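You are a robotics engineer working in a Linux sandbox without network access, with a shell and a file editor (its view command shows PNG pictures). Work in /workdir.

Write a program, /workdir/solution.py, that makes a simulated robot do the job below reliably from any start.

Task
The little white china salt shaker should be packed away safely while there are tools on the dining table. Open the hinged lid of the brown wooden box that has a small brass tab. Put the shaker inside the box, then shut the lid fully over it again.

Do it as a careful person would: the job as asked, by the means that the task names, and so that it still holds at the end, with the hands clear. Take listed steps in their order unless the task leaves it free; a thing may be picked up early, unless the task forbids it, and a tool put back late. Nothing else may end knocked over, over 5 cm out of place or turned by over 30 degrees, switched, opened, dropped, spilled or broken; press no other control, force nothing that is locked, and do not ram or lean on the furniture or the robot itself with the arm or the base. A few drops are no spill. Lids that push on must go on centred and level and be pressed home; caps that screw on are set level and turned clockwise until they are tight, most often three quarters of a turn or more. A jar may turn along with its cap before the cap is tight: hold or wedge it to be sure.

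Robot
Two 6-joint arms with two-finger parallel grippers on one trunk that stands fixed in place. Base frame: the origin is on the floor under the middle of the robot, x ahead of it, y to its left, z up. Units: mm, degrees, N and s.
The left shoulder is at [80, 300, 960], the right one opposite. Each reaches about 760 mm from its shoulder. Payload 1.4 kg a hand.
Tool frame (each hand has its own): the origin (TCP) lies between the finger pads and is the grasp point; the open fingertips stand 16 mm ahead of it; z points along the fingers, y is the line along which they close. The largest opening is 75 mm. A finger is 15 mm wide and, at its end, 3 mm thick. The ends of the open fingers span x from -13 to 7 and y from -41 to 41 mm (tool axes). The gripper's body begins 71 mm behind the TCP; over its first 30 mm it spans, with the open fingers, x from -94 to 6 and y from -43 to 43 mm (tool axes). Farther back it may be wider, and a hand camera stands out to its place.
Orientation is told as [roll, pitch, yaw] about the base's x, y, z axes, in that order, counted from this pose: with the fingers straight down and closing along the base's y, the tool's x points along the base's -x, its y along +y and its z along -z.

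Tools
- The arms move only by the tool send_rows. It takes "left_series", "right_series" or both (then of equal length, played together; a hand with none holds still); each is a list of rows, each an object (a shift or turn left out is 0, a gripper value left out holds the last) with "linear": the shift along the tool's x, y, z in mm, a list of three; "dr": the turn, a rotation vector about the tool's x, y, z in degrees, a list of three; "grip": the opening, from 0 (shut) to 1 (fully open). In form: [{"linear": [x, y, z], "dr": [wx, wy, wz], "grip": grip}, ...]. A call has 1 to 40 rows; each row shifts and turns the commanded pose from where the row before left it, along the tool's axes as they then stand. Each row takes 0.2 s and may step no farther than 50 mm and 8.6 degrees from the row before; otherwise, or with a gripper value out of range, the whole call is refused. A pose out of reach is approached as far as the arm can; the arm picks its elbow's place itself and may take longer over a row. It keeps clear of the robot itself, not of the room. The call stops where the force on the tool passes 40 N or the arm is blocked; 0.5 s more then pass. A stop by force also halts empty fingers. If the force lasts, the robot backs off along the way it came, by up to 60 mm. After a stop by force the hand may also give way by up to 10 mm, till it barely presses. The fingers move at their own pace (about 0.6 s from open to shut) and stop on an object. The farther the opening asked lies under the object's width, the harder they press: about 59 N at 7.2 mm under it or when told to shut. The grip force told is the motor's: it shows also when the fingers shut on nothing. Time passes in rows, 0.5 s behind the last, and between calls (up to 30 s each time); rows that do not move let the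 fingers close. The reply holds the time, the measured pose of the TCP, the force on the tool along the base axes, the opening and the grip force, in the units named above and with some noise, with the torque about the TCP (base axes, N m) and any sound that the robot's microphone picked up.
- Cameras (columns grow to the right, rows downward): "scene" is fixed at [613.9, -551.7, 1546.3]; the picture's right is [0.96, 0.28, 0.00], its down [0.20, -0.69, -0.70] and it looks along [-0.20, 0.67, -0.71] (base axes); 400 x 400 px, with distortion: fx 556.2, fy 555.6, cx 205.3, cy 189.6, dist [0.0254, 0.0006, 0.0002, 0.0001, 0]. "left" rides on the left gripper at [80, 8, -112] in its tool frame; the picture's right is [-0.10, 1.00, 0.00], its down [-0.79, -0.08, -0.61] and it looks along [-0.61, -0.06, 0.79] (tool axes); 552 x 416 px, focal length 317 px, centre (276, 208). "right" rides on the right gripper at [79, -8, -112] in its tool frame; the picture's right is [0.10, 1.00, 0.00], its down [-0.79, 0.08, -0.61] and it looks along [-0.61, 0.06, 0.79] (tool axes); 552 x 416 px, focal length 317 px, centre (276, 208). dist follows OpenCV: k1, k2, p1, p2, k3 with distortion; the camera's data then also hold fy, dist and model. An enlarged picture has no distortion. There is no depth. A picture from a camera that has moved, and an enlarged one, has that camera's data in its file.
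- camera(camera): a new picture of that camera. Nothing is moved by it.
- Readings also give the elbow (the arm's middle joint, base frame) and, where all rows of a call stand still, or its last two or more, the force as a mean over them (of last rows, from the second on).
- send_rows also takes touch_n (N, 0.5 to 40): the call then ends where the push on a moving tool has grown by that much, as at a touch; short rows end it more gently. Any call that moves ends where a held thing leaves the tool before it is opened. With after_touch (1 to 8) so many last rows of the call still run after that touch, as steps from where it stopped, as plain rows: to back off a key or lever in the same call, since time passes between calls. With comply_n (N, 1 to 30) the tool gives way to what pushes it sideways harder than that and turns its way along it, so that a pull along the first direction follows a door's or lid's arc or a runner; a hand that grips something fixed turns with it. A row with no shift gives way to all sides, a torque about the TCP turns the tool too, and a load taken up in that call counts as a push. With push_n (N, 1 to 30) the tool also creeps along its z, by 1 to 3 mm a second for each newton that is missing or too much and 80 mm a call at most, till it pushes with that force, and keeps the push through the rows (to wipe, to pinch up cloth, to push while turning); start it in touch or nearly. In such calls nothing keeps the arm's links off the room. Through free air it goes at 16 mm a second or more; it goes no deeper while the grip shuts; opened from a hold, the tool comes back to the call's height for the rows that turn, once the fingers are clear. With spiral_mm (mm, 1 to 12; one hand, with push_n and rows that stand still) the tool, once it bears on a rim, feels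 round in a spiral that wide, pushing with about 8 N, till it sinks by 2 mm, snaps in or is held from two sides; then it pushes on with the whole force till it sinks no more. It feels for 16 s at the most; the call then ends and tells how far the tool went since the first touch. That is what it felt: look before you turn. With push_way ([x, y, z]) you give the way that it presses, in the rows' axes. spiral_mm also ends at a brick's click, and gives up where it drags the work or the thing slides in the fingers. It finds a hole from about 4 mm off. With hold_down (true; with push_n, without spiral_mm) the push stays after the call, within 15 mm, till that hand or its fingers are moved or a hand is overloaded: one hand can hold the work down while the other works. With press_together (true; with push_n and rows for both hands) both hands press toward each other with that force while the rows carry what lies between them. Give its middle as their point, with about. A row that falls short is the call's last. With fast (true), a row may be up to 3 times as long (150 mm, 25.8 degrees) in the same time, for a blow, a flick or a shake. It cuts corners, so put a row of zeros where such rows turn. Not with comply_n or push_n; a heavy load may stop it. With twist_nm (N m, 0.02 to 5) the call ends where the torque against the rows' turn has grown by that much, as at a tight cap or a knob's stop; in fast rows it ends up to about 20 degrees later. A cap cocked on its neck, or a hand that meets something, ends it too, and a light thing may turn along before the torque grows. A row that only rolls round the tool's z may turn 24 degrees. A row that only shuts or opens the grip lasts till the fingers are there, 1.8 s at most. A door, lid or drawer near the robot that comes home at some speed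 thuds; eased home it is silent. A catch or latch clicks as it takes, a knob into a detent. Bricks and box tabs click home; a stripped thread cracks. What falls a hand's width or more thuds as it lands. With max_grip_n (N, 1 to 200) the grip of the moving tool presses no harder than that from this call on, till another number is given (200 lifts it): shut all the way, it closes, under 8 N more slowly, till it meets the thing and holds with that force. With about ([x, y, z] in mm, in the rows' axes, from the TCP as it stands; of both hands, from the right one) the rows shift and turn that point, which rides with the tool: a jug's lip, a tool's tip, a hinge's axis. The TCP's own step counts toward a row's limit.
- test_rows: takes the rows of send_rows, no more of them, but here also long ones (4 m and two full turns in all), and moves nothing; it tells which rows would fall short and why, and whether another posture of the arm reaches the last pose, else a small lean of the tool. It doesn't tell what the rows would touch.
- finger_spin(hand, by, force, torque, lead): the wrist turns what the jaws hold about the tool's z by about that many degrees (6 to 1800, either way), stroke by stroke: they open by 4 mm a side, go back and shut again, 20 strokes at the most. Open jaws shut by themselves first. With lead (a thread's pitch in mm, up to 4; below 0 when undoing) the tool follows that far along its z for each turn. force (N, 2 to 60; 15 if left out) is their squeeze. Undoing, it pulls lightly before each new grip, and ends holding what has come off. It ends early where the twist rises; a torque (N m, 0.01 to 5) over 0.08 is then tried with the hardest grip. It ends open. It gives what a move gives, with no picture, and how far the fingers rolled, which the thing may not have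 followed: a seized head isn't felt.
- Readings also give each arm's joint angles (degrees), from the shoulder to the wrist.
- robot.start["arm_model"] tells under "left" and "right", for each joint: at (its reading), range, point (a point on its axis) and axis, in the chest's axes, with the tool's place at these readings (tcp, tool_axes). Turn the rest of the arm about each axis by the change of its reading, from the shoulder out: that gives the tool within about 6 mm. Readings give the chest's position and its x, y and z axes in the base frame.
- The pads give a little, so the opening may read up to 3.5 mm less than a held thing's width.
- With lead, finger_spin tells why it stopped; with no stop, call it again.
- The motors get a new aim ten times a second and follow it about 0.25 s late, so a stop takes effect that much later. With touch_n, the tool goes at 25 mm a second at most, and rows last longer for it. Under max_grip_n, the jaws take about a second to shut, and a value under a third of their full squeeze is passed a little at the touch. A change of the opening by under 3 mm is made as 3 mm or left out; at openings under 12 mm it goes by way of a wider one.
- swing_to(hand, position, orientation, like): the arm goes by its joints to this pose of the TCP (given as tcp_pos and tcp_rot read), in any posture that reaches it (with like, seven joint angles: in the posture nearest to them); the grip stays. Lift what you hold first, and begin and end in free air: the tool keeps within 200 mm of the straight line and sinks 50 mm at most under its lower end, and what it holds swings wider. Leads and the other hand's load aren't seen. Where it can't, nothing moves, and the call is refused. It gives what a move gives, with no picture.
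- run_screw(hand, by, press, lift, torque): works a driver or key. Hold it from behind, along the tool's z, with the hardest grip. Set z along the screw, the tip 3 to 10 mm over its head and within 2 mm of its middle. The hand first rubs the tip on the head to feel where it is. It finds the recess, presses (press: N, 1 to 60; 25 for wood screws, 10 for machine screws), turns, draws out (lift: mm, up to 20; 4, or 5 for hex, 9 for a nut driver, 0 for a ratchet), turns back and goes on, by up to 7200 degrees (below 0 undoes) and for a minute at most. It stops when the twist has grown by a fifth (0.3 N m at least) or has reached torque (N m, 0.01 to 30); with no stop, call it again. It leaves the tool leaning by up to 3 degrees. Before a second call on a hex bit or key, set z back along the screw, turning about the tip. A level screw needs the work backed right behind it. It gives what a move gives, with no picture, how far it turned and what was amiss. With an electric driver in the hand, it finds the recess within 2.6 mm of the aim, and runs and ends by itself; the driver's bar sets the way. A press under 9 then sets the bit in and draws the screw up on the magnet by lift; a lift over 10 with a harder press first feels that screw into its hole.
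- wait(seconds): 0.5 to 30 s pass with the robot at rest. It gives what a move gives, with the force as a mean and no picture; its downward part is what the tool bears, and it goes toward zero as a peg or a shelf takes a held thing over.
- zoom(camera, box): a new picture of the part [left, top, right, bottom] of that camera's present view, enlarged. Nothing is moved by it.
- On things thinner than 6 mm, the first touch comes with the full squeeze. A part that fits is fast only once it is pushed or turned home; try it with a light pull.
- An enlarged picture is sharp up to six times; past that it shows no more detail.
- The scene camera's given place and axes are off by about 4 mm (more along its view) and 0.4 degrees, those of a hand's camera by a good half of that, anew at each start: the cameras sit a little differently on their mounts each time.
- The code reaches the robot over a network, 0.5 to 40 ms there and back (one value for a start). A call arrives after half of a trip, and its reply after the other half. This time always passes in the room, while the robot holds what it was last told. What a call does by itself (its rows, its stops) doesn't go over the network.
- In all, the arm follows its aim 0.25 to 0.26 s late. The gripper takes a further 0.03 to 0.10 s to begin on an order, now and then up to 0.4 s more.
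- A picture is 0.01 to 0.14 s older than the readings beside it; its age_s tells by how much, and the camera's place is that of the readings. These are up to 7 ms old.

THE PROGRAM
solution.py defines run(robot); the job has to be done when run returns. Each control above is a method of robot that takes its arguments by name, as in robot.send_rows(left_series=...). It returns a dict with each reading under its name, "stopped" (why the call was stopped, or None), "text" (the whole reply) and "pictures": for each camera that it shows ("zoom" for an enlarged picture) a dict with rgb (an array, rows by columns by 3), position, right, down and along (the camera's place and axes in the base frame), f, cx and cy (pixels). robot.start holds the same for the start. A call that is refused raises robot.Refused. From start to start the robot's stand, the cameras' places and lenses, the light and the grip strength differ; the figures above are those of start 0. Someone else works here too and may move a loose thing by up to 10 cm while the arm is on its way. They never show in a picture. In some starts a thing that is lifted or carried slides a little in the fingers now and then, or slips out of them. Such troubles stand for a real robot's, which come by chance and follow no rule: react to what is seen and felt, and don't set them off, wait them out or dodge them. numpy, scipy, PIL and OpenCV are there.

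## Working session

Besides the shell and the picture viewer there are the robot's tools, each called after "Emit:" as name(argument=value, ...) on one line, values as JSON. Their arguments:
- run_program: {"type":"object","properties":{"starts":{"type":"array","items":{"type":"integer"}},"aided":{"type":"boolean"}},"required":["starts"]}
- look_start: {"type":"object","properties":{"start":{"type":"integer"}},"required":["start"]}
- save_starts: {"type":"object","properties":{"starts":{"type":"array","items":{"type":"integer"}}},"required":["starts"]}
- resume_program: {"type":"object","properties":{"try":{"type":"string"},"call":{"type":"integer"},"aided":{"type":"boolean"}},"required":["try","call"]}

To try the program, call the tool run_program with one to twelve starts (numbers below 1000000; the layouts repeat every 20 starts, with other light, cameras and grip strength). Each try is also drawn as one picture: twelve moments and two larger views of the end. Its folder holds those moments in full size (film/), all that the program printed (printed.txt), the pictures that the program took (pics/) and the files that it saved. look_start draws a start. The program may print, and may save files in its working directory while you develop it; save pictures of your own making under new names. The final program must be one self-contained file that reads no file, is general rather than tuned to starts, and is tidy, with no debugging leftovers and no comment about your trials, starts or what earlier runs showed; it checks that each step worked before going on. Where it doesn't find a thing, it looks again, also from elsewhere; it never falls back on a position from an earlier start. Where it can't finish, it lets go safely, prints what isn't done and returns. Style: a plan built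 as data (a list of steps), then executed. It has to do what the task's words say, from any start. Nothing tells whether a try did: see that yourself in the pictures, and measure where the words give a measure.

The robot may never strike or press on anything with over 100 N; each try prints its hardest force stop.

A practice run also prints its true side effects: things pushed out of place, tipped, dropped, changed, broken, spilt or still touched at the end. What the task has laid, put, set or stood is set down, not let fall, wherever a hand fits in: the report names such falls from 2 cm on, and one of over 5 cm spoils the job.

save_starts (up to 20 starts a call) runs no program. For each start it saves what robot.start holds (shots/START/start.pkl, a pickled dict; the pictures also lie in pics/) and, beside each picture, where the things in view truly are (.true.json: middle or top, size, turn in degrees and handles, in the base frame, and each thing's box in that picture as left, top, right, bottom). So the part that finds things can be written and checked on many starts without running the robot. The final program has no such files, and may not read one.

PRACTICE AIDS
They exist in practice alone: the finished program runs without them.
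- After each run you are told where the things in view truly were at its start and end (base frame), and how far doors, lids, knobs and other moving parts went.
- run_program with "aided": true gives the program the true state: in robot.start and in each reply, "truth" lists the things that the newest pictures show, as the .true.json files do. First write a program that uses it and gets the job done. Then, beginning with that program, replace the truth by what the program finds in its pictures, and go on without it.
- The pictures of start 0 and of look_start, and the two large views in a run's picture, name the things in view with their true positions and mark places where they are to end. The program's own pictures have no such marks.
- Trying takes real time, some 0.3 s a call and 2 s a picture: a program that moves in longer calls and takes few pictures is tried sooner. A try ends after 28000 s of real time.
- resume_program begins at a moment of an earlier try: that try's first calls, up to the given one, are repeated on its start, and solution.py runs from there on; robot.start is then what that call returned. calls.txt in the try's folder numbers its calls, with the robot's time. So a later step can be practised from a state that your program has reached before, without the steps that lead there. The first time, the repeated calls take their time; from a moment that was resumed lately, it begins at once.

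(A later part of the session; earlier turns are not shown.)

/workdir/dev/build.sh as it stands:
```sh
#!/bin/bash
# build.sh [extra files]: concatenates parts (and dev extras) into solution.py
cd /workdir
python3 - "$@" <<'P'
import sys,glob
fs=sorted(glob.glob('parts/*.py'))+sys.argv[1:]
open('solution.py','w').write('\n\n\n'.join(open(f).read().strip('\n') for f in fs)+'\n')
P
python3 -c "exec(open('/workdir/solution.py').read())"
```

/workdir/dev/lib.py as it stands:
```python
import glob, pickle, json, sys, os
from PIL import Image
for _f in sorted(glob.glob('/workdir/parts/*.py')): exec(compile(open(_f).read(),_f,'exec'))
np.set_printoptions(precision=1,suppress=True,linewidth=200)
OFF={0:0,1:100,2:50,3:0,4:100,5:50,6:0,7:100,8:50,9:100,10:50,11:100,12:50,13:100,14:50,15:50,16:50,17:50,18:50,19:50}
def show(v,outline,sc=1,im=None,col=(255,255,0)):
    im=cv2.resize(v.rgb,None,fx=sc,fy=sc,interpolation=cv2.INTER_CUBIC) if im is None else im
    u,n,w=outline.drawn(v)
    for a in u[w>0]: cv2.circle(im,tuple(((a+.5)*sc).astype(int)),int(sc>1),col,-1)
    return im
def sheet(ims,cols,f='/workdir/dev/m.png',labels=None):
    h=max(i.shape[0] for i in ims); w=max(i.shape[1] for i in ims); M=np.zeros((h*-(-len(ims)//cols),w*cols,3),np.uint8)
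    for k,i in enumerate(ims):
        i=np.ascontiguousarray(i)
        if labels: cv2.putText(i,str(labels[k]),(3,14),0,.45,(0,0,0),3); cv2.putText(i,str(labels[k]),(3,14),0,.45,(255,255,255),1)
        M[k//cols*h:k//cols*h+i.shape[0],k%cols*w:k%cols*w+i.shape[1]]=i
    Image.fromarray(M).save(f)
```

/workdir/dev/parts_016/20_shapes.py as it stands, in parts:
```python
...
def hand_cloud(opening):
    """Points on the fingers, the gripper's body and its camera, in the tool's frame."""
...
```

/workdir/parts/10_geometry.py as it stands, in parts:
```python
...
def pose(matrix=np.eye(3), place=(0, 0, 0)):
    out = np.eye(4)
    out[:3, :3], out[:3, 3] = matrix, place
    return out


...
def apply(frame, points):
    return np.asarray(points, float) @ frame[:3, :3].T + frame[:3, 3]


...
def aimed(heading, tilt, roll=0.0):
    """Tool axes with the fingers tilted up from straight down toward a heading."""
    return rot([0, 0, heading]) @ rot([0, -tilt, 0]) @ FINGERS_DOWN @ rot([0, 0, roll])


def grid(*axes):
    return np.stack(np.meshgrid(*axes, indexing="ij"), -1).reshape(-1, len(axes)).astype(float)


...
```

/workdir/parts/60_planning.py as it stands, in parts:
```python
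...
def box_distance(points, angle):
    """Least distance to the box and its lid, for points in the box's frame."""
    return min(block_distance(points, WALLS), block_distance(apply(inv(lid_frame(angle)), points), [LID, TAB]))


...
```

```bash
cd /workdir; cat > /tmp/t.py <<'E'
exec(open('/workdir/dev/reach2.py').read().split("if __name__")[0])
for roll in (0,180):
  for tilt in (15,25,35,45,50,55,60,70):
    out=[]
    for gz in (70,50,44,38):
        held=inv(pose(aimed(0,tilt,roll),[0,0,gz]))
        cloud=np.vstack([apply(inv(held),hand_cloud(38 if gz>60 else 46)),SHAKER_HULL[SHAKER_HULL[:,2]>30]])
        best=max((box_distance(apply(pose(rot([0,0,h]),[x,y,5.5]),cloud),99),h,x,y) for h,x,y in grid(np.arange(-10,91,10),np.arange(-45,48,7.5),np.arange(-16,20,8)))
        out.append(f'z{gz}: {best[0]:5.1f} h{best[1]:.0f} x{best[2]:.0f} y{best[3]:.0f}')
    print(roll,tilt,' | '.join(out))
E
python3 /tmp/t.py
```

```text
0 15 z70:   8.9 h0 x38 y-8 | z50:   0.1 h0 x38 y0 | z44:   0.8 h90 x22 y8 | z38:   0.0 h0 x30 y0
0 25 z70:  10.0 h90 x30 y-16 | z50:   5.6 h90 x22 y-16 | z44:   3.4 h90 x22 y-16 | z38:   1.3 h90 x22 y-16
0 35 z70:  15.9 h90 x22 y-8 | z50:  10.1 h90 x15 y0 | z44:   7.5 h90 x15 y0 | z38:   4.0 h90 x22 y0
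0 45 z70:  18.0 h90 x15 y8 | z50:  10.0 h90 x15 y16 | z44:   8.2 h90 x15 y16 | z38:   6.1 h90 x15 y16
0 50 z70:  16.7 h90 x15 y8 | z50:   6.6 h90 x15 y16 | z44:   2.4 h90 x22 y16 | z38:   1.7 h90 x22 y16
0 55 z70:  12.1 h90 x22 y8 | z50:   1.1 h90 x22 y16 | z44:   0.8 h-10 x30 y-8 | z38:  -0.3 h0 x38 y0
0 60 z70:  10.0 h90 x22 y16 | z50:   0.3 h-10 x30 y-8 | z44:  -0.3 h0 x38 y0 | z38:   1.0 h0 x30 y0
0 70 z70:   4.1 h10 x30 y8 | z50:  -0.2 h0 x38 y0 | z44:   3.0 h0 x30 y0 | z38:   3.0 h0 x30 y0
180 15 z70:   6.1 h0 x-8 y0 | z50:  -0.2 h0 x-45 y0 | z44:  -0.2 h0 x0 y0 | z38:   0.1 h0 x45 y0
180 25 z70:   1.8 h0 x22 y0 | z50:  -0.1 h0 x45 y0 | z44:  -0.2 h0 x45 y0 | z38:  -0.3 h0 x45 y0
180 35 z70:   1.8 h0 x8 y0 | z50:  -0.1 h90 x22 y8 | z44:  -0.0 h0 x22 y0 | z38:  -0.0 h0 x22 y0
180 45 z70:   1.8 h0 x22 y0 | z50:   0.0 h0 x30 y0 | z44:  -0.0 h0 x-30 y0 | z38:   0.2 h0 x-30 y0
180 50 z70:   0.7 h90 x30 y16 | z50:  -0.1 h0 x45 y0 | z44:  -0.3 h0 x45 y0 | z38:  -0.7 h0 x45 y0
180 55 z70:   1.1 h0 x45 y0 | z50:  -0.0 h0 x-22 y0 | z44:   0.1 h0 x-22 y0 | z38:  -0.4 h90 x22 y8
180 60 z70:   1.0 h0 x8 y0 | z50:  -0.5 h90 x22 y0 | z44:  -0.5 h0 x-30 y0 | z38:   1.0 h0 x8 y0
180 70 z70:  -0.0 h0 x30 y0 | z50:  -0.6 h90 x22 y0 | z44:  -0.6 h90 x22 y0 | z38:  -0.6 h90 x22 y0
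```

View /workdir/runs/024_start25/film.png

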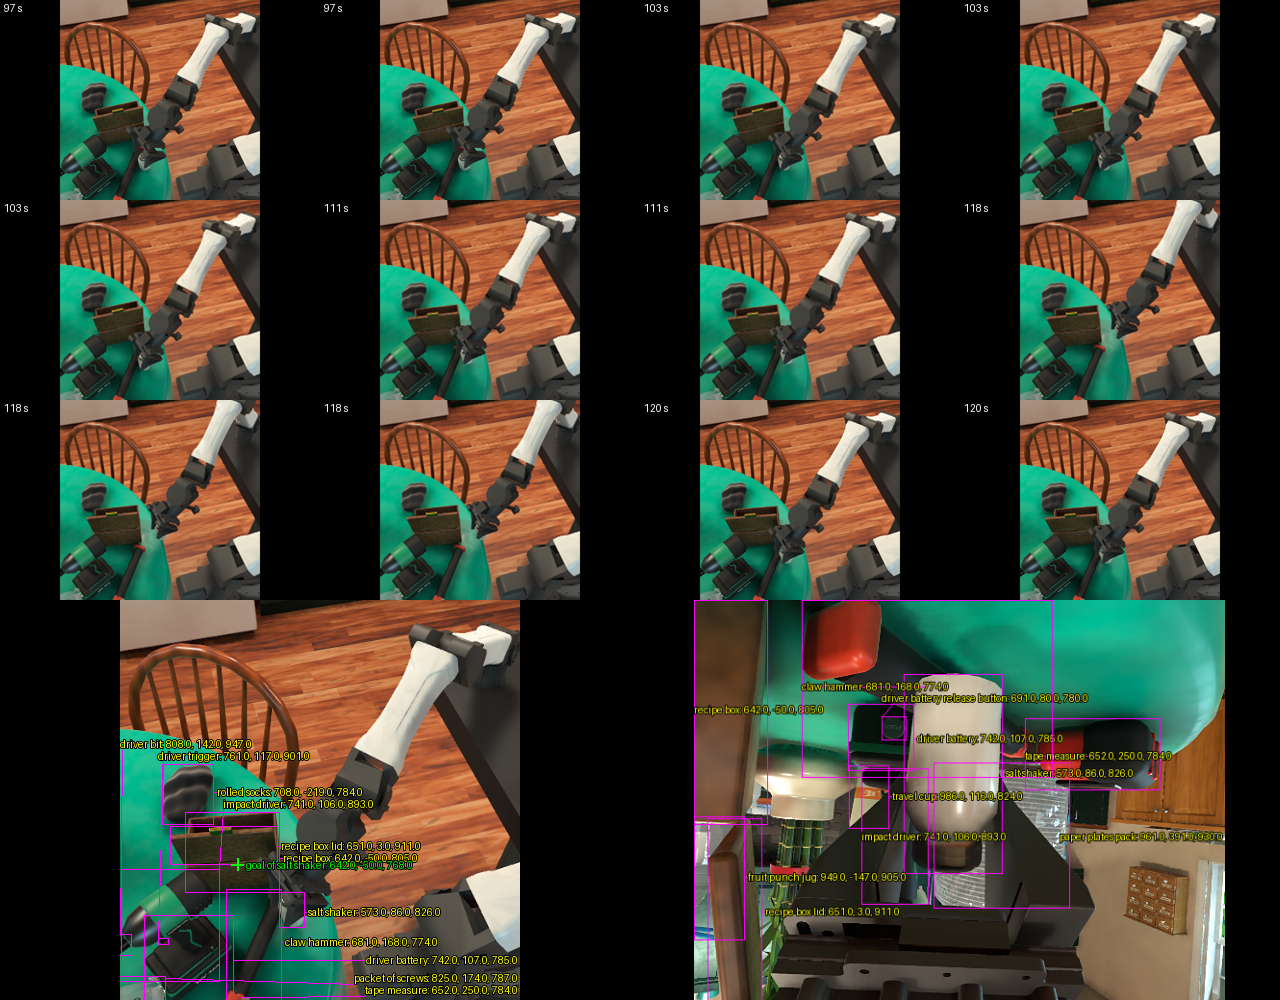

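```bash
cd /workdir && dev/build.sh && wc -l solution.py parts/*.py && cat parts/70_job.py
```

```text
  1432 solution.py
   126 parts/10_geometry.py
   181 parts/20_shapes.py
   179 parts/30_vision.py
   121 parts/40_belief.py
    99 parts/45_search.py
   131 parts/50_arm.py
   135 parts/60_planning.py
   402 parts/70_job.py
    47 parts/80_plan.py
  2853 total
# ---------------------------------------------------------------- the job

TAB_OPENING = 30.0
TAB_CAGE = 12.0
LID_ANGLES = [0, 20, 40, 60, 80, 98]
GENTLE_SQUEEZE = 8.0
CARRY_PACE = 16.0
CAP = pose(place=[0, 0, 68])
CAP_WIDTHS = 28.3, 31.5
STANDING_DOUBT = [6, 6, 0.3, 0.2, 0.2, 0.1]
LYING_DOUBT = [6, 6, 1, 1.5, 1.5, 12]

# Where a hand looks from: (heading, tilt, roll) and place, in the base frame for the room, else in the box's frame.
ROOM_LOOKOUTS = [((25, 20, 0), [400, -170, 1040]), ((0, 25, 0), [400, -230, 1060]), ((45, 25, 0), [420, -60, 1060])]
SHUT_LOOKOUTS = [((25, 75, 90), [-170, -30, 200]), ((22, 82, 90), [-105, -70, 160])]
OPEN_LOOKOUTS = [((22, 38, 0), [-120, -40, 165]), ((35, 45, 0), [-150, 50, 160]), ((5, 35, 0), [-140, -60, 190])]
INSIDE_LOOKOUTS = [((25, 35, 90), [-60, -10, 200]), ((25, 30, 90), [-20, -15, 215])]
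LEFT_LOOKOUTS = [((-35, 35, 0), [-160, 220, 210]), ((-25, 35, 0), [-150, 170, 190])]


class Trouble(Exception):
    """A step didn't go as it should."""


def expect(condition, trouble):
    if not condition:
        raise Trouble(trouble)


class Job:
    def __init__(self, robot):
        self.robot, self.belief = robot, Belief()
        self.arms = {side: Arm(robot, side, self.belief) for side in ("left", "right")}
        self.arm = None
        self.box = "lost"  # or "sighted" from afar, or "placed" by a hand's camera
        self.shaker = "lost"  # or "standing", "lying", "held", "inside"
        self.held = None  # the held shaker's frame in the tool's frame
        self.stands = []  # the places on the table where the shaker was seen standing

    # ---- seeing

    def scene(self, point=None, size=240.0):
        """A picture from the scene camera, enlarged round a point if one is given."""
        view = View(self.robot.camera(camera="scene")["pictures"]["scene"])
        if point is None:
            return view
        local = apply(inv(view.camera(self.belief)), point)
        half = size / 2 * view.f / local[2]
        middle = np.clip(view.pixels(local), half, np.array(view.free.shape[::-1]) - half)
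        box = [int(value) for value in (*(middle - half), *(middle + half))]
        return View(self.robot.zoom(camera="scene", box=box)["pictures"]["zoom"])

    def adopt_best(self, fits, enough):
        """Adopts the best of these (belief, share of the outline found) if that share is enough."""
        fits = [fit for fit in fits if fit[1] > enough]
        if fits:
            self.belief.adopt(max(fits, key=lambda fit: fit[1])[0])
        return bool(fits)

    def see_box(self, view):
        """Refines the box and its lid where they are expected."""
        wider = self.belief.copy()
        wider.loosen("box", [5, 5, 3])
        wider.loosen("lid", [6])
        return (self.adopt_best([self.belief.fit_box(view)], 0.6) or self.adopt_best([wider.fit_box(view)], 0.68))

    def see_lid(self, view):
        """Looks for the lid at any angle on the box where it is expected."""
        guesses = [self.belief.copy() for _ in LID_ANGLES]
        for guess, angle in zip(guesses, LID_ANGLES):
            guess.reset("lid", angle, [7 if angle else 1])
        return self.adopt_best([guess.fit_box(view) for guess in guesses], 0.65)

    def search_box(self, view):
        """Looks for the box anywhere in the view, however its lid stands."""
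        for x, y, yaw in box_candidates(view, self.belief):
            fits, ways = [], grid([0, 180], LID_ANGLES[::5])
            if self.box != "lost":
                ways = grid([180 * round((self.belief["box"][2] - yaw) / 180)], LID_ANGLES)
            for turn, angle in ways:
                guess = self.belief.copy()
                guess.reset("box", [x, y, yaw + turn], [9, 9, 6])
                guess.reset("lid", angle, [7 if angle else 0.5])
                guess.pin("box", view.camera)
                fits.append(guess.fit_box(view))
            if self.adopt_best(fits, 0.65):
                return True
        return False

    def see_shaker(self, view):
        """Refines the shaker where it is expected."""
        return self.adopt_best([self.belief.fit_shaker(view)], 0.6)

    def search_shaker(self, view, enlarge=False):
        """Looks for the shaker anywhere in the view, standing or lying, and notes where it is."""
        near, fits = self.belief.shaker()[:3, 3] if self.stands else None, []
        for lying in (False, True):
            for frame in shaker_candidates(view, self.belief, near, lying):
                guess = self.belief.copy()
                guess.put_shaker(frame, LYING_DOUBT if lying else STANDING_DOUBT)
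                guess.pin("shaker", view.camera)
                fits.append(guess.fit_shaker(self.scene(apply(frame, 38 * UP)) if enlarge else view))
                if fits[-1][1] > 0.75:
                    break
            if any(share > 0.75 for _, share in fits):
                break
        if not self.adopt_best(fits, 0.65):
            return False
        self.shaker = "standing" if self.belief.shaker()[2, 2] > 0.9 else "lying"
        if self.shaker == "standing":
            self.stands.append(self.belief["shaker"][:2])
        return True

    def see_held(self, view):
        """Refines how the shaker hangs in the fingers, and rules it out of the view."""
        to_camera, box = inv(self.arm.mount), inv(self.arm.camera()) @ self.belief.box()

        def held(fix):
            return self.held @ CAP @ nudge(fix) @ inv(CAP)

        fix, _, share = fit_outline(view, lambda fix: shaker_outline(to_camera @ held(fix), box, self.belief.lid),
                                    np.zeros(6), np.diag([2, 0.7, 3, 1, 5, 0.1]) ** 2)
        if share > 0.6:
            self.held = held(fix)
        view.hide(apply(to_camera @ self.held, SHAKER_HULL))

    def feel_held(self):
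        """Makes sure that the shaker is still between the fingers."""
        arm = self.arm
        for _ in range(4):
            if arm.opening > 20 and arm.squeeze < GENTLE_SQUEEZE / 2:
                arm.rest(1.0)
        if arm.opening < 23:
            below = apply(arm.tool(), [0, 0, 0]) * [1, 1, 0] + self.belief.table * UP
            self.belief.put_shaker(pose(place=below), STANDING_DOUBT)
            self.shaker = "lost"
            arm.move(shifted(arm.tool(), max(10, self.belief.table + 150 - arm.tool()[2, 3]) * UP), pace=15)
            arm.grip(SHAKER_APPROACH)
            raise Trouble("the shaker slipped out of the fingers")

    def look(self):
        """A picture from the hand, by which what it holds is refined."""
        view = self.arm.look()
        if self.shaker == "held":
            self.see_held(view)
        return view

    def glance(self):
        """A picture from the hand, by which the box is refined too if it shows."""
        view = self.look()
        self.see_box(view)
        return view

    def watch_box(self):
        """Refines the box by a picture from the hand, and makes sure that it and its lid are where they should be."""
        if not (self.see_box(self.look()) or self.see_box(self.scene())):
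            self.box = "sighted"
            raise Trouble("the box or its lid isn't where it should be")

    # ---- moving

    def go(self, *goals, **how):
        free = self.arm.move(*goals, **how)
        if self.shaker == "held":
            self.feel_held()
        expect(free, "the hand was stopped on its way")

    def travel(self, goal, opening=None, room=22, **how):
        """Goes to a pose round the box and the shaker."""
        cloud, others = hand_cloud(max(opening or 0, self.arm.opening)), []
        if self.shaker == "held":
            cloud = np.vstack([cloud, apply(self.held, SHAKER_HULL)])
        elif self.stands:
            others = [(self.belief.shaker(), [SHAKER_HULL.min(0), SHAKER_HULL.max(0)])]
        route = find_route(self.arm, goal, cloud, room, others) or find_route(self.arm, goal, cloud, room / 3, others)
        expect(route, "no free way for the hand")
        self.go(*route, opening=opening, **how)

    def lookouts(self, places, opening=None):
        """Goes to each of these places round the box in turn, as far as they are in reach, and yields there."""
        for turn, place in places:
            goal = self.belief.box() @ pose(aimed(*turn), place)
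            if spare_reach(self.arm, goal) > -3:
                self.travel(goal, opening)
                yield

    def use(self, side):
        """Parks the other hand; raises this one and finds its camera's place, if that is still to do."""
        if self.arm is self.arms[side]:
            return
        if self.arm:
            self.withdraw()
        arm = self.arm = self.arms[side]
        if arm.mount is arm.told_mount:
            self.go(arm.parking, opening=TAB_OPENING)
            for opening in (45, 20):
                if not arm.calibrate():
                    arm.grip(opening)
                else:
                    break

    def withdraw(self):
        self.travel(self.arm.parking)

    # ---- finding

    def find_box(self):
        def views():
            yield self.scene()
            for turn, place in ROOM_LOOKOUTS:
                self.go(pose(aimed(*turn), place))
                yield self.look()
                yield self.scene()

        expect(any(self.search_box(view) for view in views()), "the box isn't in sight")
        self.box = "sighted"
        if self.shaker == "lost":
            self.search_shaker(self.scene(), enlarge=True)

    def survey(self):
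        """Looks at the whole box from the hand and finds it and its lid's angle afresh."""
        for _ in self.lookouts(SHUT_LOOKOUTS[:1] * int(self.belief.lid < 45) + OPEN_LOOKOUTS):
            view = self.look()
            if self.box == "placed" and self.see_lid(view):
                return
            if self.search_box(view):
                self.box = "placed"
                self.see_box(self.scene())
                return
        self.box = "lost"
        raise Trouble("the box isn't where it was")

    def shaker_is_inside(self):
        if any(white_in_box(self.glance(), self.belief) for _ in self.lookouts(INSIDE_LOOKOUTS)):
            self.shaker = "inside"
        return self.shaker == "inside"

    def find_shaker(self):
        if self.belief.lid > 60 and self.shaker_is_inside() or self.search_shaker(self.scene(), enlarge=True):
            return
        expect(any(self.search_shaker(self.glance()) or self.search_shaker(self.scene(), enlarge=True)
                   for _ in self.lookouts(OPEN_LOOKOUTS, FULL_OPENING)), "the shaker isn't in sight")

    # ---- the lid

    def take_tab(self):
        """Closes the fingers loosely round the tab; returns how they slant to the lid."""
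        arm, belief = self.arm, self.belief
        for _ in self.lookouts(SHUT_LOOKOUTS[1:] * int(belief.lid < 45), TAB_OPENING):
            self.watch_box()
        headings = choose_tab_headings(arm)
        self.travel(tab_clear_pose(belief, belief.lid, headings), TAB_OPENING, within=3)
        for share in (0.5, 0):
            self.watch_box()
            self.go(tab_clear_pose(belief, belief.lid, headings, share), pace=6, within=2)
        self.watch_box()
        self.go(tab_pose(belief, belief.lid, headings), pace=4, within=2)
        arm.grip(TAB_CAGE)
        return headings

    def swing_lid(self, stops):
        """Leads the lid by its tab through these angles, following it with the camera, and lets go of it."""
        arm, belief = self.arm, self.belief
        headings = self.take_tab()
        angle, way = belief.lid, np.sign(stops[-1] - belief.lid)
        try:
            for stop in [stop for stop in stops if way * (stop - angle) > 3]:
                arc = [tab_pose(belief, step, headings) for step in np.linspace(angle, stop, 4)[1:]]
                self.go(*arc, **({"pace": 1.2} if stop < 0 else {"pace": 12, "within": 4}))
                angle = np.clip(stop, 0, LID_OPEN)
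                belief.reset("lid", angle, [2])
                belief.loosen("box", [0.7, 0.7, 0.5])
                self.watch_box()
        except Trouble:
            self.box = "sighted"
            raise
        finally:
            arm.grip(TAB_OPENING)
            arm.move(tab_pose(belief, angle, headings), tab_clear_pose(belief, angle, headings), pace=8)
            belief.loosen("lid", [2])

    def open_lid(self):
        self.swing_lid([7, 20, 35, 50, 65, 80, 92, LID_OPEN + 1])

    def shut_lid(self):
        self.swing_lid([90, 77, 62, 47, 32, 18, 8, -3])

    def lid_is_open(self):
        self.survey()
        return self.belief.lid > 93

    def lid_is_shut(self):
        self.survey()
        return self.belief.lid < 1.5

    # ---- the shaker

    def grasp_for_box(self):
        arm = self.arms["right"]
        return choose_grasp(arm, lambda tilt: 2 * choose_set_down(arm, inv(cap_pose(np.eye(4), 0, tilt)))[1])

    def close_in(self, grasp):
        """Brings the open fingers round the standing shaker's cap, looking at it on the way."""
        belief, planned = self.belief, self.belief["shaker"][:2]

        def short_of_cap(back):
            return cap_pose(belief.shaker(), *grasp) @ pose(place=[0, 0, -back])

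        self.travel(short_of_cap(105), SHAKER_APPROACH)
        for back in (65, 35, 12, 0, 0):
            view, retreat = self.glance(), short_of_cap(max(back, 70))
            belief.loosen("shaker", [1.5, 1.5, 0, 0, 0, 0])
            if not (back < 65 and self.see_shaker(view) or self.search_shaker(view) or self.see_shaker(view)):
                self.shaker = "lost"
            if self.shaker != "standing" or np.linalg.norm(belief["shaker"][:2] - planned) > 20:
                self.go(retreat, pace=15)
                raise Trouble("the shaker isn't where it was")
            self.go(short_of_cap(back), pace=10 if back else 4, within=3 if back else 1.8)

    def cap_is_gripped(self):
        """Whether the pads lie on the cap's side, not on its upper rim or on the shoulder below it."""
        return CAP_WIDTHS[0] < self.arm.opening < CAP_WIDTHS[1] and inv(self.held)[2, 3] < CAP_GRIP[2] + 4

    def lift_shaker(self, grasp):
        """Takes the standing shaker gently by its cap and lifts it straight up."""
        arm, belief = self.arm, self.belief
        expect(grasp, "the shaker is out of reach")
        self.close_in(grasp)
        arm.grip(0, GENTLE_SQUEEZE)
        self.stands.append(belief["shaker"][:2])
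        self.held = inv(arm.tool()) @ pose(rot([0, 0, grasp[0]]), belief.shaker()[:3, 3])
        self.shaker = "held"
        self.feel_held()
        self.glance()
        if not self.cap_is_gripped():
            self.shaker = "standing"
            arm.grip(SHAKER_APPROACH)
            self.go(arm.tool() @ pose(place=[0, 0, -50]), pace=10)
            raise Trouble("the fingers didn't meet the cap squarely")
        self.go(shifted(arm.tool(), SHAKER_LIFT * UP), pace=6)
        self.glance()
        if not self.cap_is_gripped():
            self.stand_on_table(self.stands[-1])
            raise Trouble("the shaker slid in the fingers")

    def set_down(self, spot, heights, look):
        """Carries the shaker over a spot (its frame for a belief), lowers it through these heights and lets go."""
        arm, belief = self.arm, self.belief

        def above(height):
            return shifted(spot(belief) @ inv(self.held), height * UP)

        self.travel(above(heights[0]), room=15, pace=CARRY_PACE, within=3)
        for height in heights[1:]:
            look()
            self.go(above(height), pace=8, within=2.2)
        look()
        self.go(above(-2), pace=3)
        arm.grip(SHAKER_RELEASE)
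        belief.put_shaker(spot(belief), STANDING_DOUBT)
        self.shaker = "lost"
        self.go(shifted(arm.tool(), 50 * UP), pace=8)

    def stand_on_table(self, place):
        pointing = inv(self.held)[:3, 2]
        tilt, askew = np.degrees(np.arccos(-pointing[2])), np.degrees(np.arctan2(pointing[1], pointing[0]))
        heading = choose_heading(self.arm, pose(place=[*place, self.belief.table]), tilt)[1]
        expect(heading is not None, "no room to stand the shaker on the table")
        turn = rot([0, 0, heading - askew])
        self.set_down(lambda belief: pose(turn, [*place, belief.table]), (SHAKER_LIFT, 10), self.glance)

    def bring_shaker(self):
        """Stands the shaker back where it was first seen."""
        for _ in self.lookouts(LEFT_LOOKOUTS, SHAKER_APPROACH):
            self.glance()
        place = pose(place=[*self.stands[0], self.belief.table])
        self.lift_shaker(choose_grasp(self.arm, lambda tilt: choose_heading(self.arm, place, tilt)[0]))
        self.stand_on_table(self.stands[0])

    def shaker_is_standing(self):
        any(self.search_shaker(self.glance()) for _ in self.lookouts(LEFT_LOOKOUTS[::-1]))
        return self.shaker == "standing"

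    def pick_shaker(self):
        expect(self.shaker == "standing", "the shaker lies on its side")
        self.lift_shaker(self.grasp_for_box())

    def shaker_is_held(self):
        return self.shaker == "held" and self.arm.squeeze > GENTLE_SQUEEZE / 2

    def put_shaker(self):
        spot, _ = choose_set_down(self.arm, self.held)
        if spot is None:
            self.stand_on_table(self.stands[-1])
            raise Trouble("the shaker hung askew in the fingers")
        self.set_down(lambda belief: belief.box() @ spot, (102, 60, 25, 8), self.watch_box)

    def let_go(self):
        """Stands down what is held and parks the hand."""
        if self.shaker == "held":
            self.stand_on_table(self.stands[-1])
        self.withdraw()
```

```bash
cd /workdir && cat parts/10_geometry.py parts/20_shapes.py parts/80_plan.py
```

```text
import collections
import contextlib
import functools
import itertools

import cv2
import numpy as np
from scipy.spatial.transform import Rotation

# ---------------------------------------------------------------- geometry

FINGERS_DOWN = np.diag([-1.0, 1.0, -1.0])
UP = np.array([0.0, 0.0, 1.0])


def rot(vector):
    """Rotation matrix of a rotation vector in degrees."""
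    return cv2.Rodrigues(np.radians(np.asarray(vector, float)))[0]


def rotvec(matrix):
    return Rotation.from_matrix(matrix).as_rotvec(degrees=True)


def pose(matrix=np.eye(3), place=(0, 0, 0)):
    out = np.eye(4)
    out[:3, :3], out[:3, 3] = matrix, place
    return out


def nudge(values):
    """A frame from a shift and a rotation vector."""
    return pose(rot(values[3:6]), values[:3])


def inv(frame):
    return pose(frame[:3, :3].T, -frame[:3, :3].T @ frame[:3, 3])


def apply(frame, points):
    return np.asarray(points, float) @ frame[:3, :3].T + frame[:3, 3]


def shifted(frame, by):
    """The same frame moved along the base axes."""
    return pose(frame[:3, :3], frame[:3, 3] + by)


def unit(vectors):
    return vectors / (np.linalg.norm(vectors, axis=-1, keepdims=True) + 1e-12)


def difference(a, b):
    """Shift (mm) and turn (degrees), in base axes, that lead from frame a to frame b."""
    return np.r_[b[:3, 3] - a[:3, 3], rotvec(b[:3, :3] @ a[:3, :3].T)]


def between(a, b, share):
    step = difference(a, b) * share
    return pose(rot(step[3:]) @ a[:3, :3], a[:3, 3] + step[:3])


def steps_between(a, b, pace):
    """How many steps lead from frame a to frame b, each of at most pace mm and a sixth as many degrees."""
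    step = difference(a, b)
    return max(1, int(np.ceil(max(np.linalg.norm(step[:3]), 6 * np.linalg.norm(step[3:])) / pace)))


def aimed(heading, tilt, roll=0.0):
    """Tool axes with the fingers tilted up from straight down toward a heading."""
    return rot([0, 0, heading]) @ rot([0, -tilt, 0]) @ FINGERS_DOWN @ rot([0, 0, roll])


def grid(*axes):
    return np.stack(np.meshgrid(*axes, indexing="ij"), -1).reshape(-1, len(axes)).astype(float)


class Chain:
    """Kinematics of one arm."""

    JOINTS = [0, 1, 3, 4, 5, 6]
    STRETCHED_ELBOW = 22.0

    def __init__(self, start, side):
        model = start["arm_model"][side]
        chest = pose(np.array(start["chest axes"]).T, start["chest position"])
        self.home = np.array(model["at"])[self.JOINTS]
        self.limits = np.array(model["range"])[self.JOINTS] + [1.0, -1.0]
        self.limits[2, 0] = self.STRETCHED_ELBOW
        self.points = apply(chest, np.array(model["point"])[self.JOINTS])
        self.axes = unit(np.array(model["axis"])[self.JOINTS] @ chest[:3, :3].T)
        axes = Rotation.from_matrix(np.array(model["tool_axes"]).T).as_matrix()
        self.tool = chest @ pose(axes, model["tcp"])

    def links(self, angles):
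        frames = [np.eye(4)]
        for point, axis, turn in zip(self.points, self.axes, angles - self.home):
            matrix = rot(axis * turn)
            frames.append(frames[-1] @ pose(matrix, point - matrix @ point))
        return np.array(frames[1:])

    def forward(self, angles):
        return self.links(angles)[-1] @ self.tool

    def motion(self, angles):
        """The tool's pose, and its shift and turn for a degree of each joint."""
        links = self.links(angles)
        tool = links[-1] @ self.tool
        axes = np.einsum("nij,nj->ni", links[:, :3, :3], self.axes)
        points = np.einsum("nij,nj->ni", links[:, :3, :3], self.points) + links[:, :3, 3]
        return tool, np.c_[np.radians(np.cross(axes, tool[:3, 3] - points)), axes].T

    def solve(self, goal, angles, errors=0.0, free=False):
        """Joint readings for a tool pose, given their errors, and by how much (mm) they miss it."""
        weight = np.array([1, 1, 1, 4, 4, 4])
        low, high = (angles - 1, angles + 1) if free else self.limits.T
        for _ in range(25):
            tool, jacobian = self.motion(angles + errors)
            miss, jacobian = difference(tool, goal) * weight, jacobian * weight[:, None]
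            if np.linalg.norm(miss) < 0.02:
                break
            step = np.linalg.solve(jacobian.T @ jacobian + 0.02 * np.eye(6), jacobian.T @ miss)
            angles = np.clip(angles + step * min(1, 25 / np.abs(step).max()), low, high)
        return angles, np.linalg.norm(miss)


# ---------------------------------------------------------------- shapes

TABLE_HEIGHT = 750.0

# The box's frame: origin under its middle, x along the hinge, the tab toward -y.
BODY = np.array([[-75, -50, 0], [75, 50, 90.0]])
HOLLOW = np.array([[-71, -46, 5.5], [71, 46, 90.0]])
LID = np.array([[-75, -50, 91], [75, 50, 99.2]])
TAB = np.array([[-16, -66.3, 92.5], [16, -50, 98]])
LABEL = np.array([[-42, -50.3, 24], [42, -50.3, 49.5]])
HINGE = np.array([0, 50, 99.0])
LID_OPEN = 100.0
ROUNDING = 1.5
EDGE_NOISE = 2.5


def lid_frame(angle):
    """Carries the shut lid to this opening angle, in the box's frame."""
    matrix = rot([-angle, 0, 0])
    return pose(matrix, HINGE - matrix @ HINGE)


def walls():
    blocks = []
    for axis, end in ((0, 0), (0, 1), (1, 0), (1, 1), (2, 0)):
        block = BODY.copy()
        block[1 - end, axis] = HOLLOW[end, axis]
        blocks.append(block)
    return blocks


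def block_edges(block, rounding, step=4.0):
    """Rows of (point on the rounding's axis, one face normal, the other, piece of edge) along a block's edges."""
    inner, axes, rows = block + [[rounding], [-rounding]], np.eye(3), []
    for k in range(3):
        i, j, length = (k + 1) % 3, (k + 2) % 3, np.ptp(inner[:, k])
        count = int(np.ceil(length / step))
        for a, b, share in grid([0, 1], [0, 1], (np.arange(count) + 0.5) / max(count, 1)):
            point = np.zeros(3)
            point[[i, j, k]] = inner[int(a), i], inner[int(b), j], inner[0, k] + share * length
            rows.append([point, axes[i] * (2 * a - 1), axes[j] * (2 * b - 1), axes[k] * length / count])
    return np.array(rows)


def blocked(eye, points, blocks):
    """Which points are hidden from the eye by any of these blocks."""
    blocks = np.array(blocks) + [[0.9], [-0.9]]
    crossing = (blocks[:, :, None] - eye) / (points - eye + 1e-9)
    enter, leave = crossing.min(1).max(2), crossing.max(1).min(2)
    return ((enter < leave) & (enter < 1) & (leave > 0)).any(0)


def edge_contour(edges, eye, rounding):
    """Where rounded edges show from the eye: points, directions, outward normals and weights."""
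    centre, first, second, along = edges.transpose(1, 0, 2)
    sight, corner = eye - centre, (first + second) / 2 ** 0.5
    facing = 1 * ((sight * first).sum(1) > rounding) + ((sight * second).sum(1) > rounding)
    rim = unit(np.cross(along, sight))
    rim *= np.sign((rim * corner).sum(1))[:, None]
    outward = np.where(facing[:, None] == 1, rim, corner)
    return centre + rounding * outward, along, outward, np.array([0, 1, 0.15])[facing]


WALLS = walls()
BODY_EDGES = block_edges(BODY, ROUNDING)
LID_EDGES = np.vstack([block_edges(LID, ROUNDING, 2.5), block_edges(TAB, ROUNDING, 2)])
LABEL_EDGES = block_edges(LABEL, 0)
LABEL_EDGES = LABEL_EDGES[LABEL_EDGES[:, 1:3, 1].sum(1) < 0]
MOUTH_EDGES = block_edges(HOLLOW, 0)
MOUTH_EDGES = MOUTH_EDGES[MOUTH_EDGES[:, 1:3, 2].sum(1) > 0] * [[1, 1, 1], [-1, -1, 1], [-1, -1, 1], [1, 1, 1]]


def behind_box(eye, points, angle):
    """Which points (box frame) the box or its lid hides from the eye."""
    to_lid = inv(lid_frame(angle))
    return blocked(eye, points, WALLS) | blocked(apply(to_lid, eye), apply(to_lid, points), [LID, TAB])


def box_outline(box, angle):
    """Outline of the box, given its frame in the camera's frame and its lid's angle."""
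    eye, lid = inv(box)[:3, 3], lid_frame(angle)
    points, along, outward, weight = edge_contour(LID_EDGES, apply(inv(lid), eye), ROUNDING)
    seam = (LID_EDGES[:, 0, 2] < LID[:, 2].mean()) & (LID_EDGES[:, 0, 1] > LID[0, 1]) & (LID_EDGES[:, 1:3, 2].sum(1) < 0)
    parts = [(apply(lid, points), along @ lid[:3, :3].T, outward @ lid[:3, :3].T, weight * ~(seam & (angle < 8)))]
    points, along, outward, weight = edge_contour(BODY_EDGES, eye, ROUNDING)
    top = BODY_EDGES[:, 1:3, 2].sum(1) > 0
    # Seen at a slant, the varnish mirrors the tablecloth and the edges near the foot fade.
    squareness = (BODY_EDGES[:, 1:3] * unit(eye - points)[:, None]).sum(2).max(1)
    weight *= np.where(points[:, 2] < 5, 0.1 + 0.9 * ramp(squareness, 0.15, 0.45), 1)
    parts.append((points, along, outward, np.where(top, (weight > 0) * 0.5 * (angle > 8), weight)))
    points, along, outward, weight = edge_contour(MOUTH_EDGES, eye, 0)
    parts.append((points, along, outward, (weight > 0) * 0.5 * (angle > 8)))
    points, first, second, along = LABEL_EDGES.transpose(1, 0, 2)
    facing = unit(eye - LABEL.mean(0))[1] < -0.08
    parts.append((points, along, (first + second) * [1, 0, 1], np.full(len(points), 1.0 * facing)))
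    points, along, outward, weight = map(np.concatenate, zip(*parts))
    weight *= ~behind_box(eye, points, angle)
    pale = np.arange(len(points)) >= len(points) - len(LABEL_EDGES)
    return Outline(apply(box, points), along @ box[:3, :3].T, outward @ box[:3, :3].T, weight, pale)


# The shaker's frame: origin under its foot, z up its axis. Its profile is a list of (radius, height).
SHAKER = np.array([[0, 0], [18, 0], [18.9, 2], [20, 51.3], [14, 61.7], [14.7, 62.2], [14.7, 72], [13.3, 74.6], [11, 75],
                   [0, 75]])
SHAKER_RADIUS = 19.3
SHAKER_MIDDLE = 27.0
SHAKER_HULL = np.array([[r * np.cos(a), r * np.sin(a), z] for a in np.arange(12) * np.pi / 6
                        for r, z in ((19, 0), (19.3, 17), (19.7, 34), (20, 51), (15, 63), (15, 75))])


def shaker_outline(shaker, box, angle):
    """Outline of the shaker where the box doesn't hide it, given both frames in the camera's frame."""
    eye = inv(shaker)[:3, 3]
    distance, bearing = np.hypot(*eye[:2]), np.arctan2(eye[1], eye[0])
    normals = unit(np.diff(SHAKER, axis=0))[:, ::-1] * [1, -1]
    limits = (SHAKER[:-1, 0] - normals[:, 1] * (eye[2] - SHAKER[:-1, 1]) / (normals[:, 0] + 1e-9)) / distance
    rows = []
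    for k, (a, b) in enumerate(zip(SHAKER, SHAKER[1:])):
        count = int((b[1] - a[1]) / 2.2)
        for side, share in grid([-1, 1], (np.arange(count) + 0.5) / max(count, 1)):
            turn = side * np.arccos(np.clip(limits[k], -1, 1))
            rows.append([*(a + share * (b - a)), turn, 0, *(b - a) / count, *normals[k], abs(limits[k]) < 1])
        for turn in np.radians(np.arange(5, 360, 10)) if k else ():
            rim = (np.cos(turn) > limits[k - 1]) != (np.cos(turn) > limits[k])
            rows.append([*a, turn, np.radians(10) * a[0], 0, 0, *unit(normals[k - 1] + normals[k]), 0.7 * rim])
    radius, height, turn, around, *slope, out, up, weight = np.array(rows).T
    radial = np.c_[np.cos(bearing + turn), np.sin(bearing + turn), 0 * turn]
    points = radius[:, None] * radial + height[:, None] * UP
    along = around[:, None] * np.cross(UP, radial) + slope[0][:, None] * radial + slope[1][:, None] * UP
    probes = points + np.arange(2, 50, 4)[:, None, None] * unit(eye - points)
    inside = np.hypot(probes[..., 0], probes[..., 1]) < np.interp(probes[..., 2], *SHAKER.T[::-1]) - 1.2
    outward = out[:, None] * radial + up[:, None] * UP
    hidden = inside.any(0) | behind_box(inv(box)[:3, 3], apply(inv(box) @ shaker, points), angle)
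    turned = shaker[:3, :3].T
    return Outline(apply(shaker, points), along @ turned, outward @ turned, weight * ~hidden, height < 56)


def hand_parts(opening):
    """Convex pieces of the hand that its camera sees, in the tool's frame."""
    parts = [grid([7, -94], [-55, 55], [-57, -100])]
    for side in (-1, 1):
        inner = opening / 2
        tip = grid([7, -13], [inner, inner + 4], [17])
        base = grid([7, -90], [inner, inner + 33], [-62])
        parts.append(np.vstack([tip, base]) * [1, side, 1])
    return parts


def hand_cloud(opening):
    """Points on the fingers, the gripper's body and its camera, in the tool's frame."""
    depth = np.arange(-16, 76, 4.0)
    thick = np.interp(depth, [-16, 8, 27, 48], [3, 6.5, 13, 19.5])
    back = np.interp(depth, [-16, -9, 8, 42, 60], [-6, -12, -25, -58, -92])
    parts = [np.c_[7 + share * (back - 7), side * (opening / 2 + outer * thick), -depth]
             for share, side, outer in grid([0, 0.3, 1], [-1, 1], [0, 1])]
    parts.append(grid([6, -94], np.linspace(-43, 43, 9), [-72, -82, -92]))
    parts.append(grid([-14, -74], [-25, 0, 25], np.arange(-105, -280, -15)))
    parts.append(grid(np.arange(-10, 80, 5), [-12, 12], [-117, -129]))
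    parts.append(grid([70, 87, 104], [-20, 0, 20], [-105, -122, -139]))
    return np.vstack(parts)


FINGER_PROFILE = np.array([[-23.5, 0, -8], [-11, 0, 8.9], [-5, 0, 14.9], [6, 0, 14.8], [6, 2.9, 13.3], [6, 6.4, -8],
                           [6, 13.1, -27]])


def finger_outline(tool, opening):
    """Outline of the two fingertips, given the tool's frame in the camera's frame."""
    points, along, outward = [], [], []
    for side in (-1, 1):
        corners = (FINGER_PROFILE + [0, opening / 2, 0]) * [1, side, 1]
        middle = np.array([-5, side * (opening / 2 + 3), -15])
        for a, b, count in zip(corners, corners[1:], (8, 4, 4, 2, 8, 6)):
            line = a + (b - a) * ((np.arange(count) + 0.5) / count)[:, None]
            points.append(line)
            along.append(np.tile((b - a) / count, (count, 1)))
            outward.append(unit(line - middle))
    points, along, outward = map(np.concatenate, (points, along, outward))
    return Outline(apply(tool, points), along @ tool[:3, :3].T, outward @ tool[:3, :3].T, 1.5)


# ---------------------------------------------------------------- the plan

Step = collections.namedtuple("Step", "name hand needed action check")

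PLAN = [
    Step("find the box", "right", lambda job: job.box == "lost",
         Job.find_box, None),
    Step("look at the box from close by", "right", lambda job: job.box == "sighted",
         Job.survey, None),
    Step("find the shaker", "right", lambda job: job.shaker == "lost",
         Job.find_shaker, None),
    Step("open the lid", "right", lambda job: job.shaker in ("standing", "lying") and job.belief.lid < 93,
         Job.open_lid, Job.lid_is_open),
    Step("bring the shaker within reach", "left", lambda job: job.shaker == "standing" and not job.grasp_for_box(),
         Job.bring_shaker, Job.shaker_is_standing),
    Step("pick up the shaker", "right", lambda job: job.shaker in ("standing", "lying"),
         Job.pick_shaker, Job.shaker_is_held),
    Step("stand the shaker in the box", "right", lambda job: job.shaker == "held",
         Job.put_shaker, Job.shaker_is_inside),
    Step("shut the lid", "right", lambda job: job.belief.lid >= 1.5,
         Job.shut_lid, Job.lid_is_shut),
    Step("withdraw the hand", "right", lambda job: True,
         Job.withdraw, None),
]
TRIES = 6


def run(robot):
    """Goes through the plan, doing the steps that are still needed, and begins it anew after a trouble."""
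    job, failures = Job(robot), collections.Counter()
    while True:
        try:
            for at, step in enumerate(PLAN):
                if step.needed(job):
                    job.use(step.hand)
                    step.action(job)
                    expect(step.check is None or step.check(job), "its check failed")
            print("Done: the shaker is in the box and the lid is shut.")
            return
        except (Trouble, robot.Refused) as trouble:
            print(f"{step.name}: {trouble}")
            failures[at] += 1
            if failures[at] == TRIES:
                break
    with contextlib.suppress(Trouble, robot.Refused):
        job.let_go()
    print("Not done:", ", ".join(step.name for step in PLAN[at:]))
```

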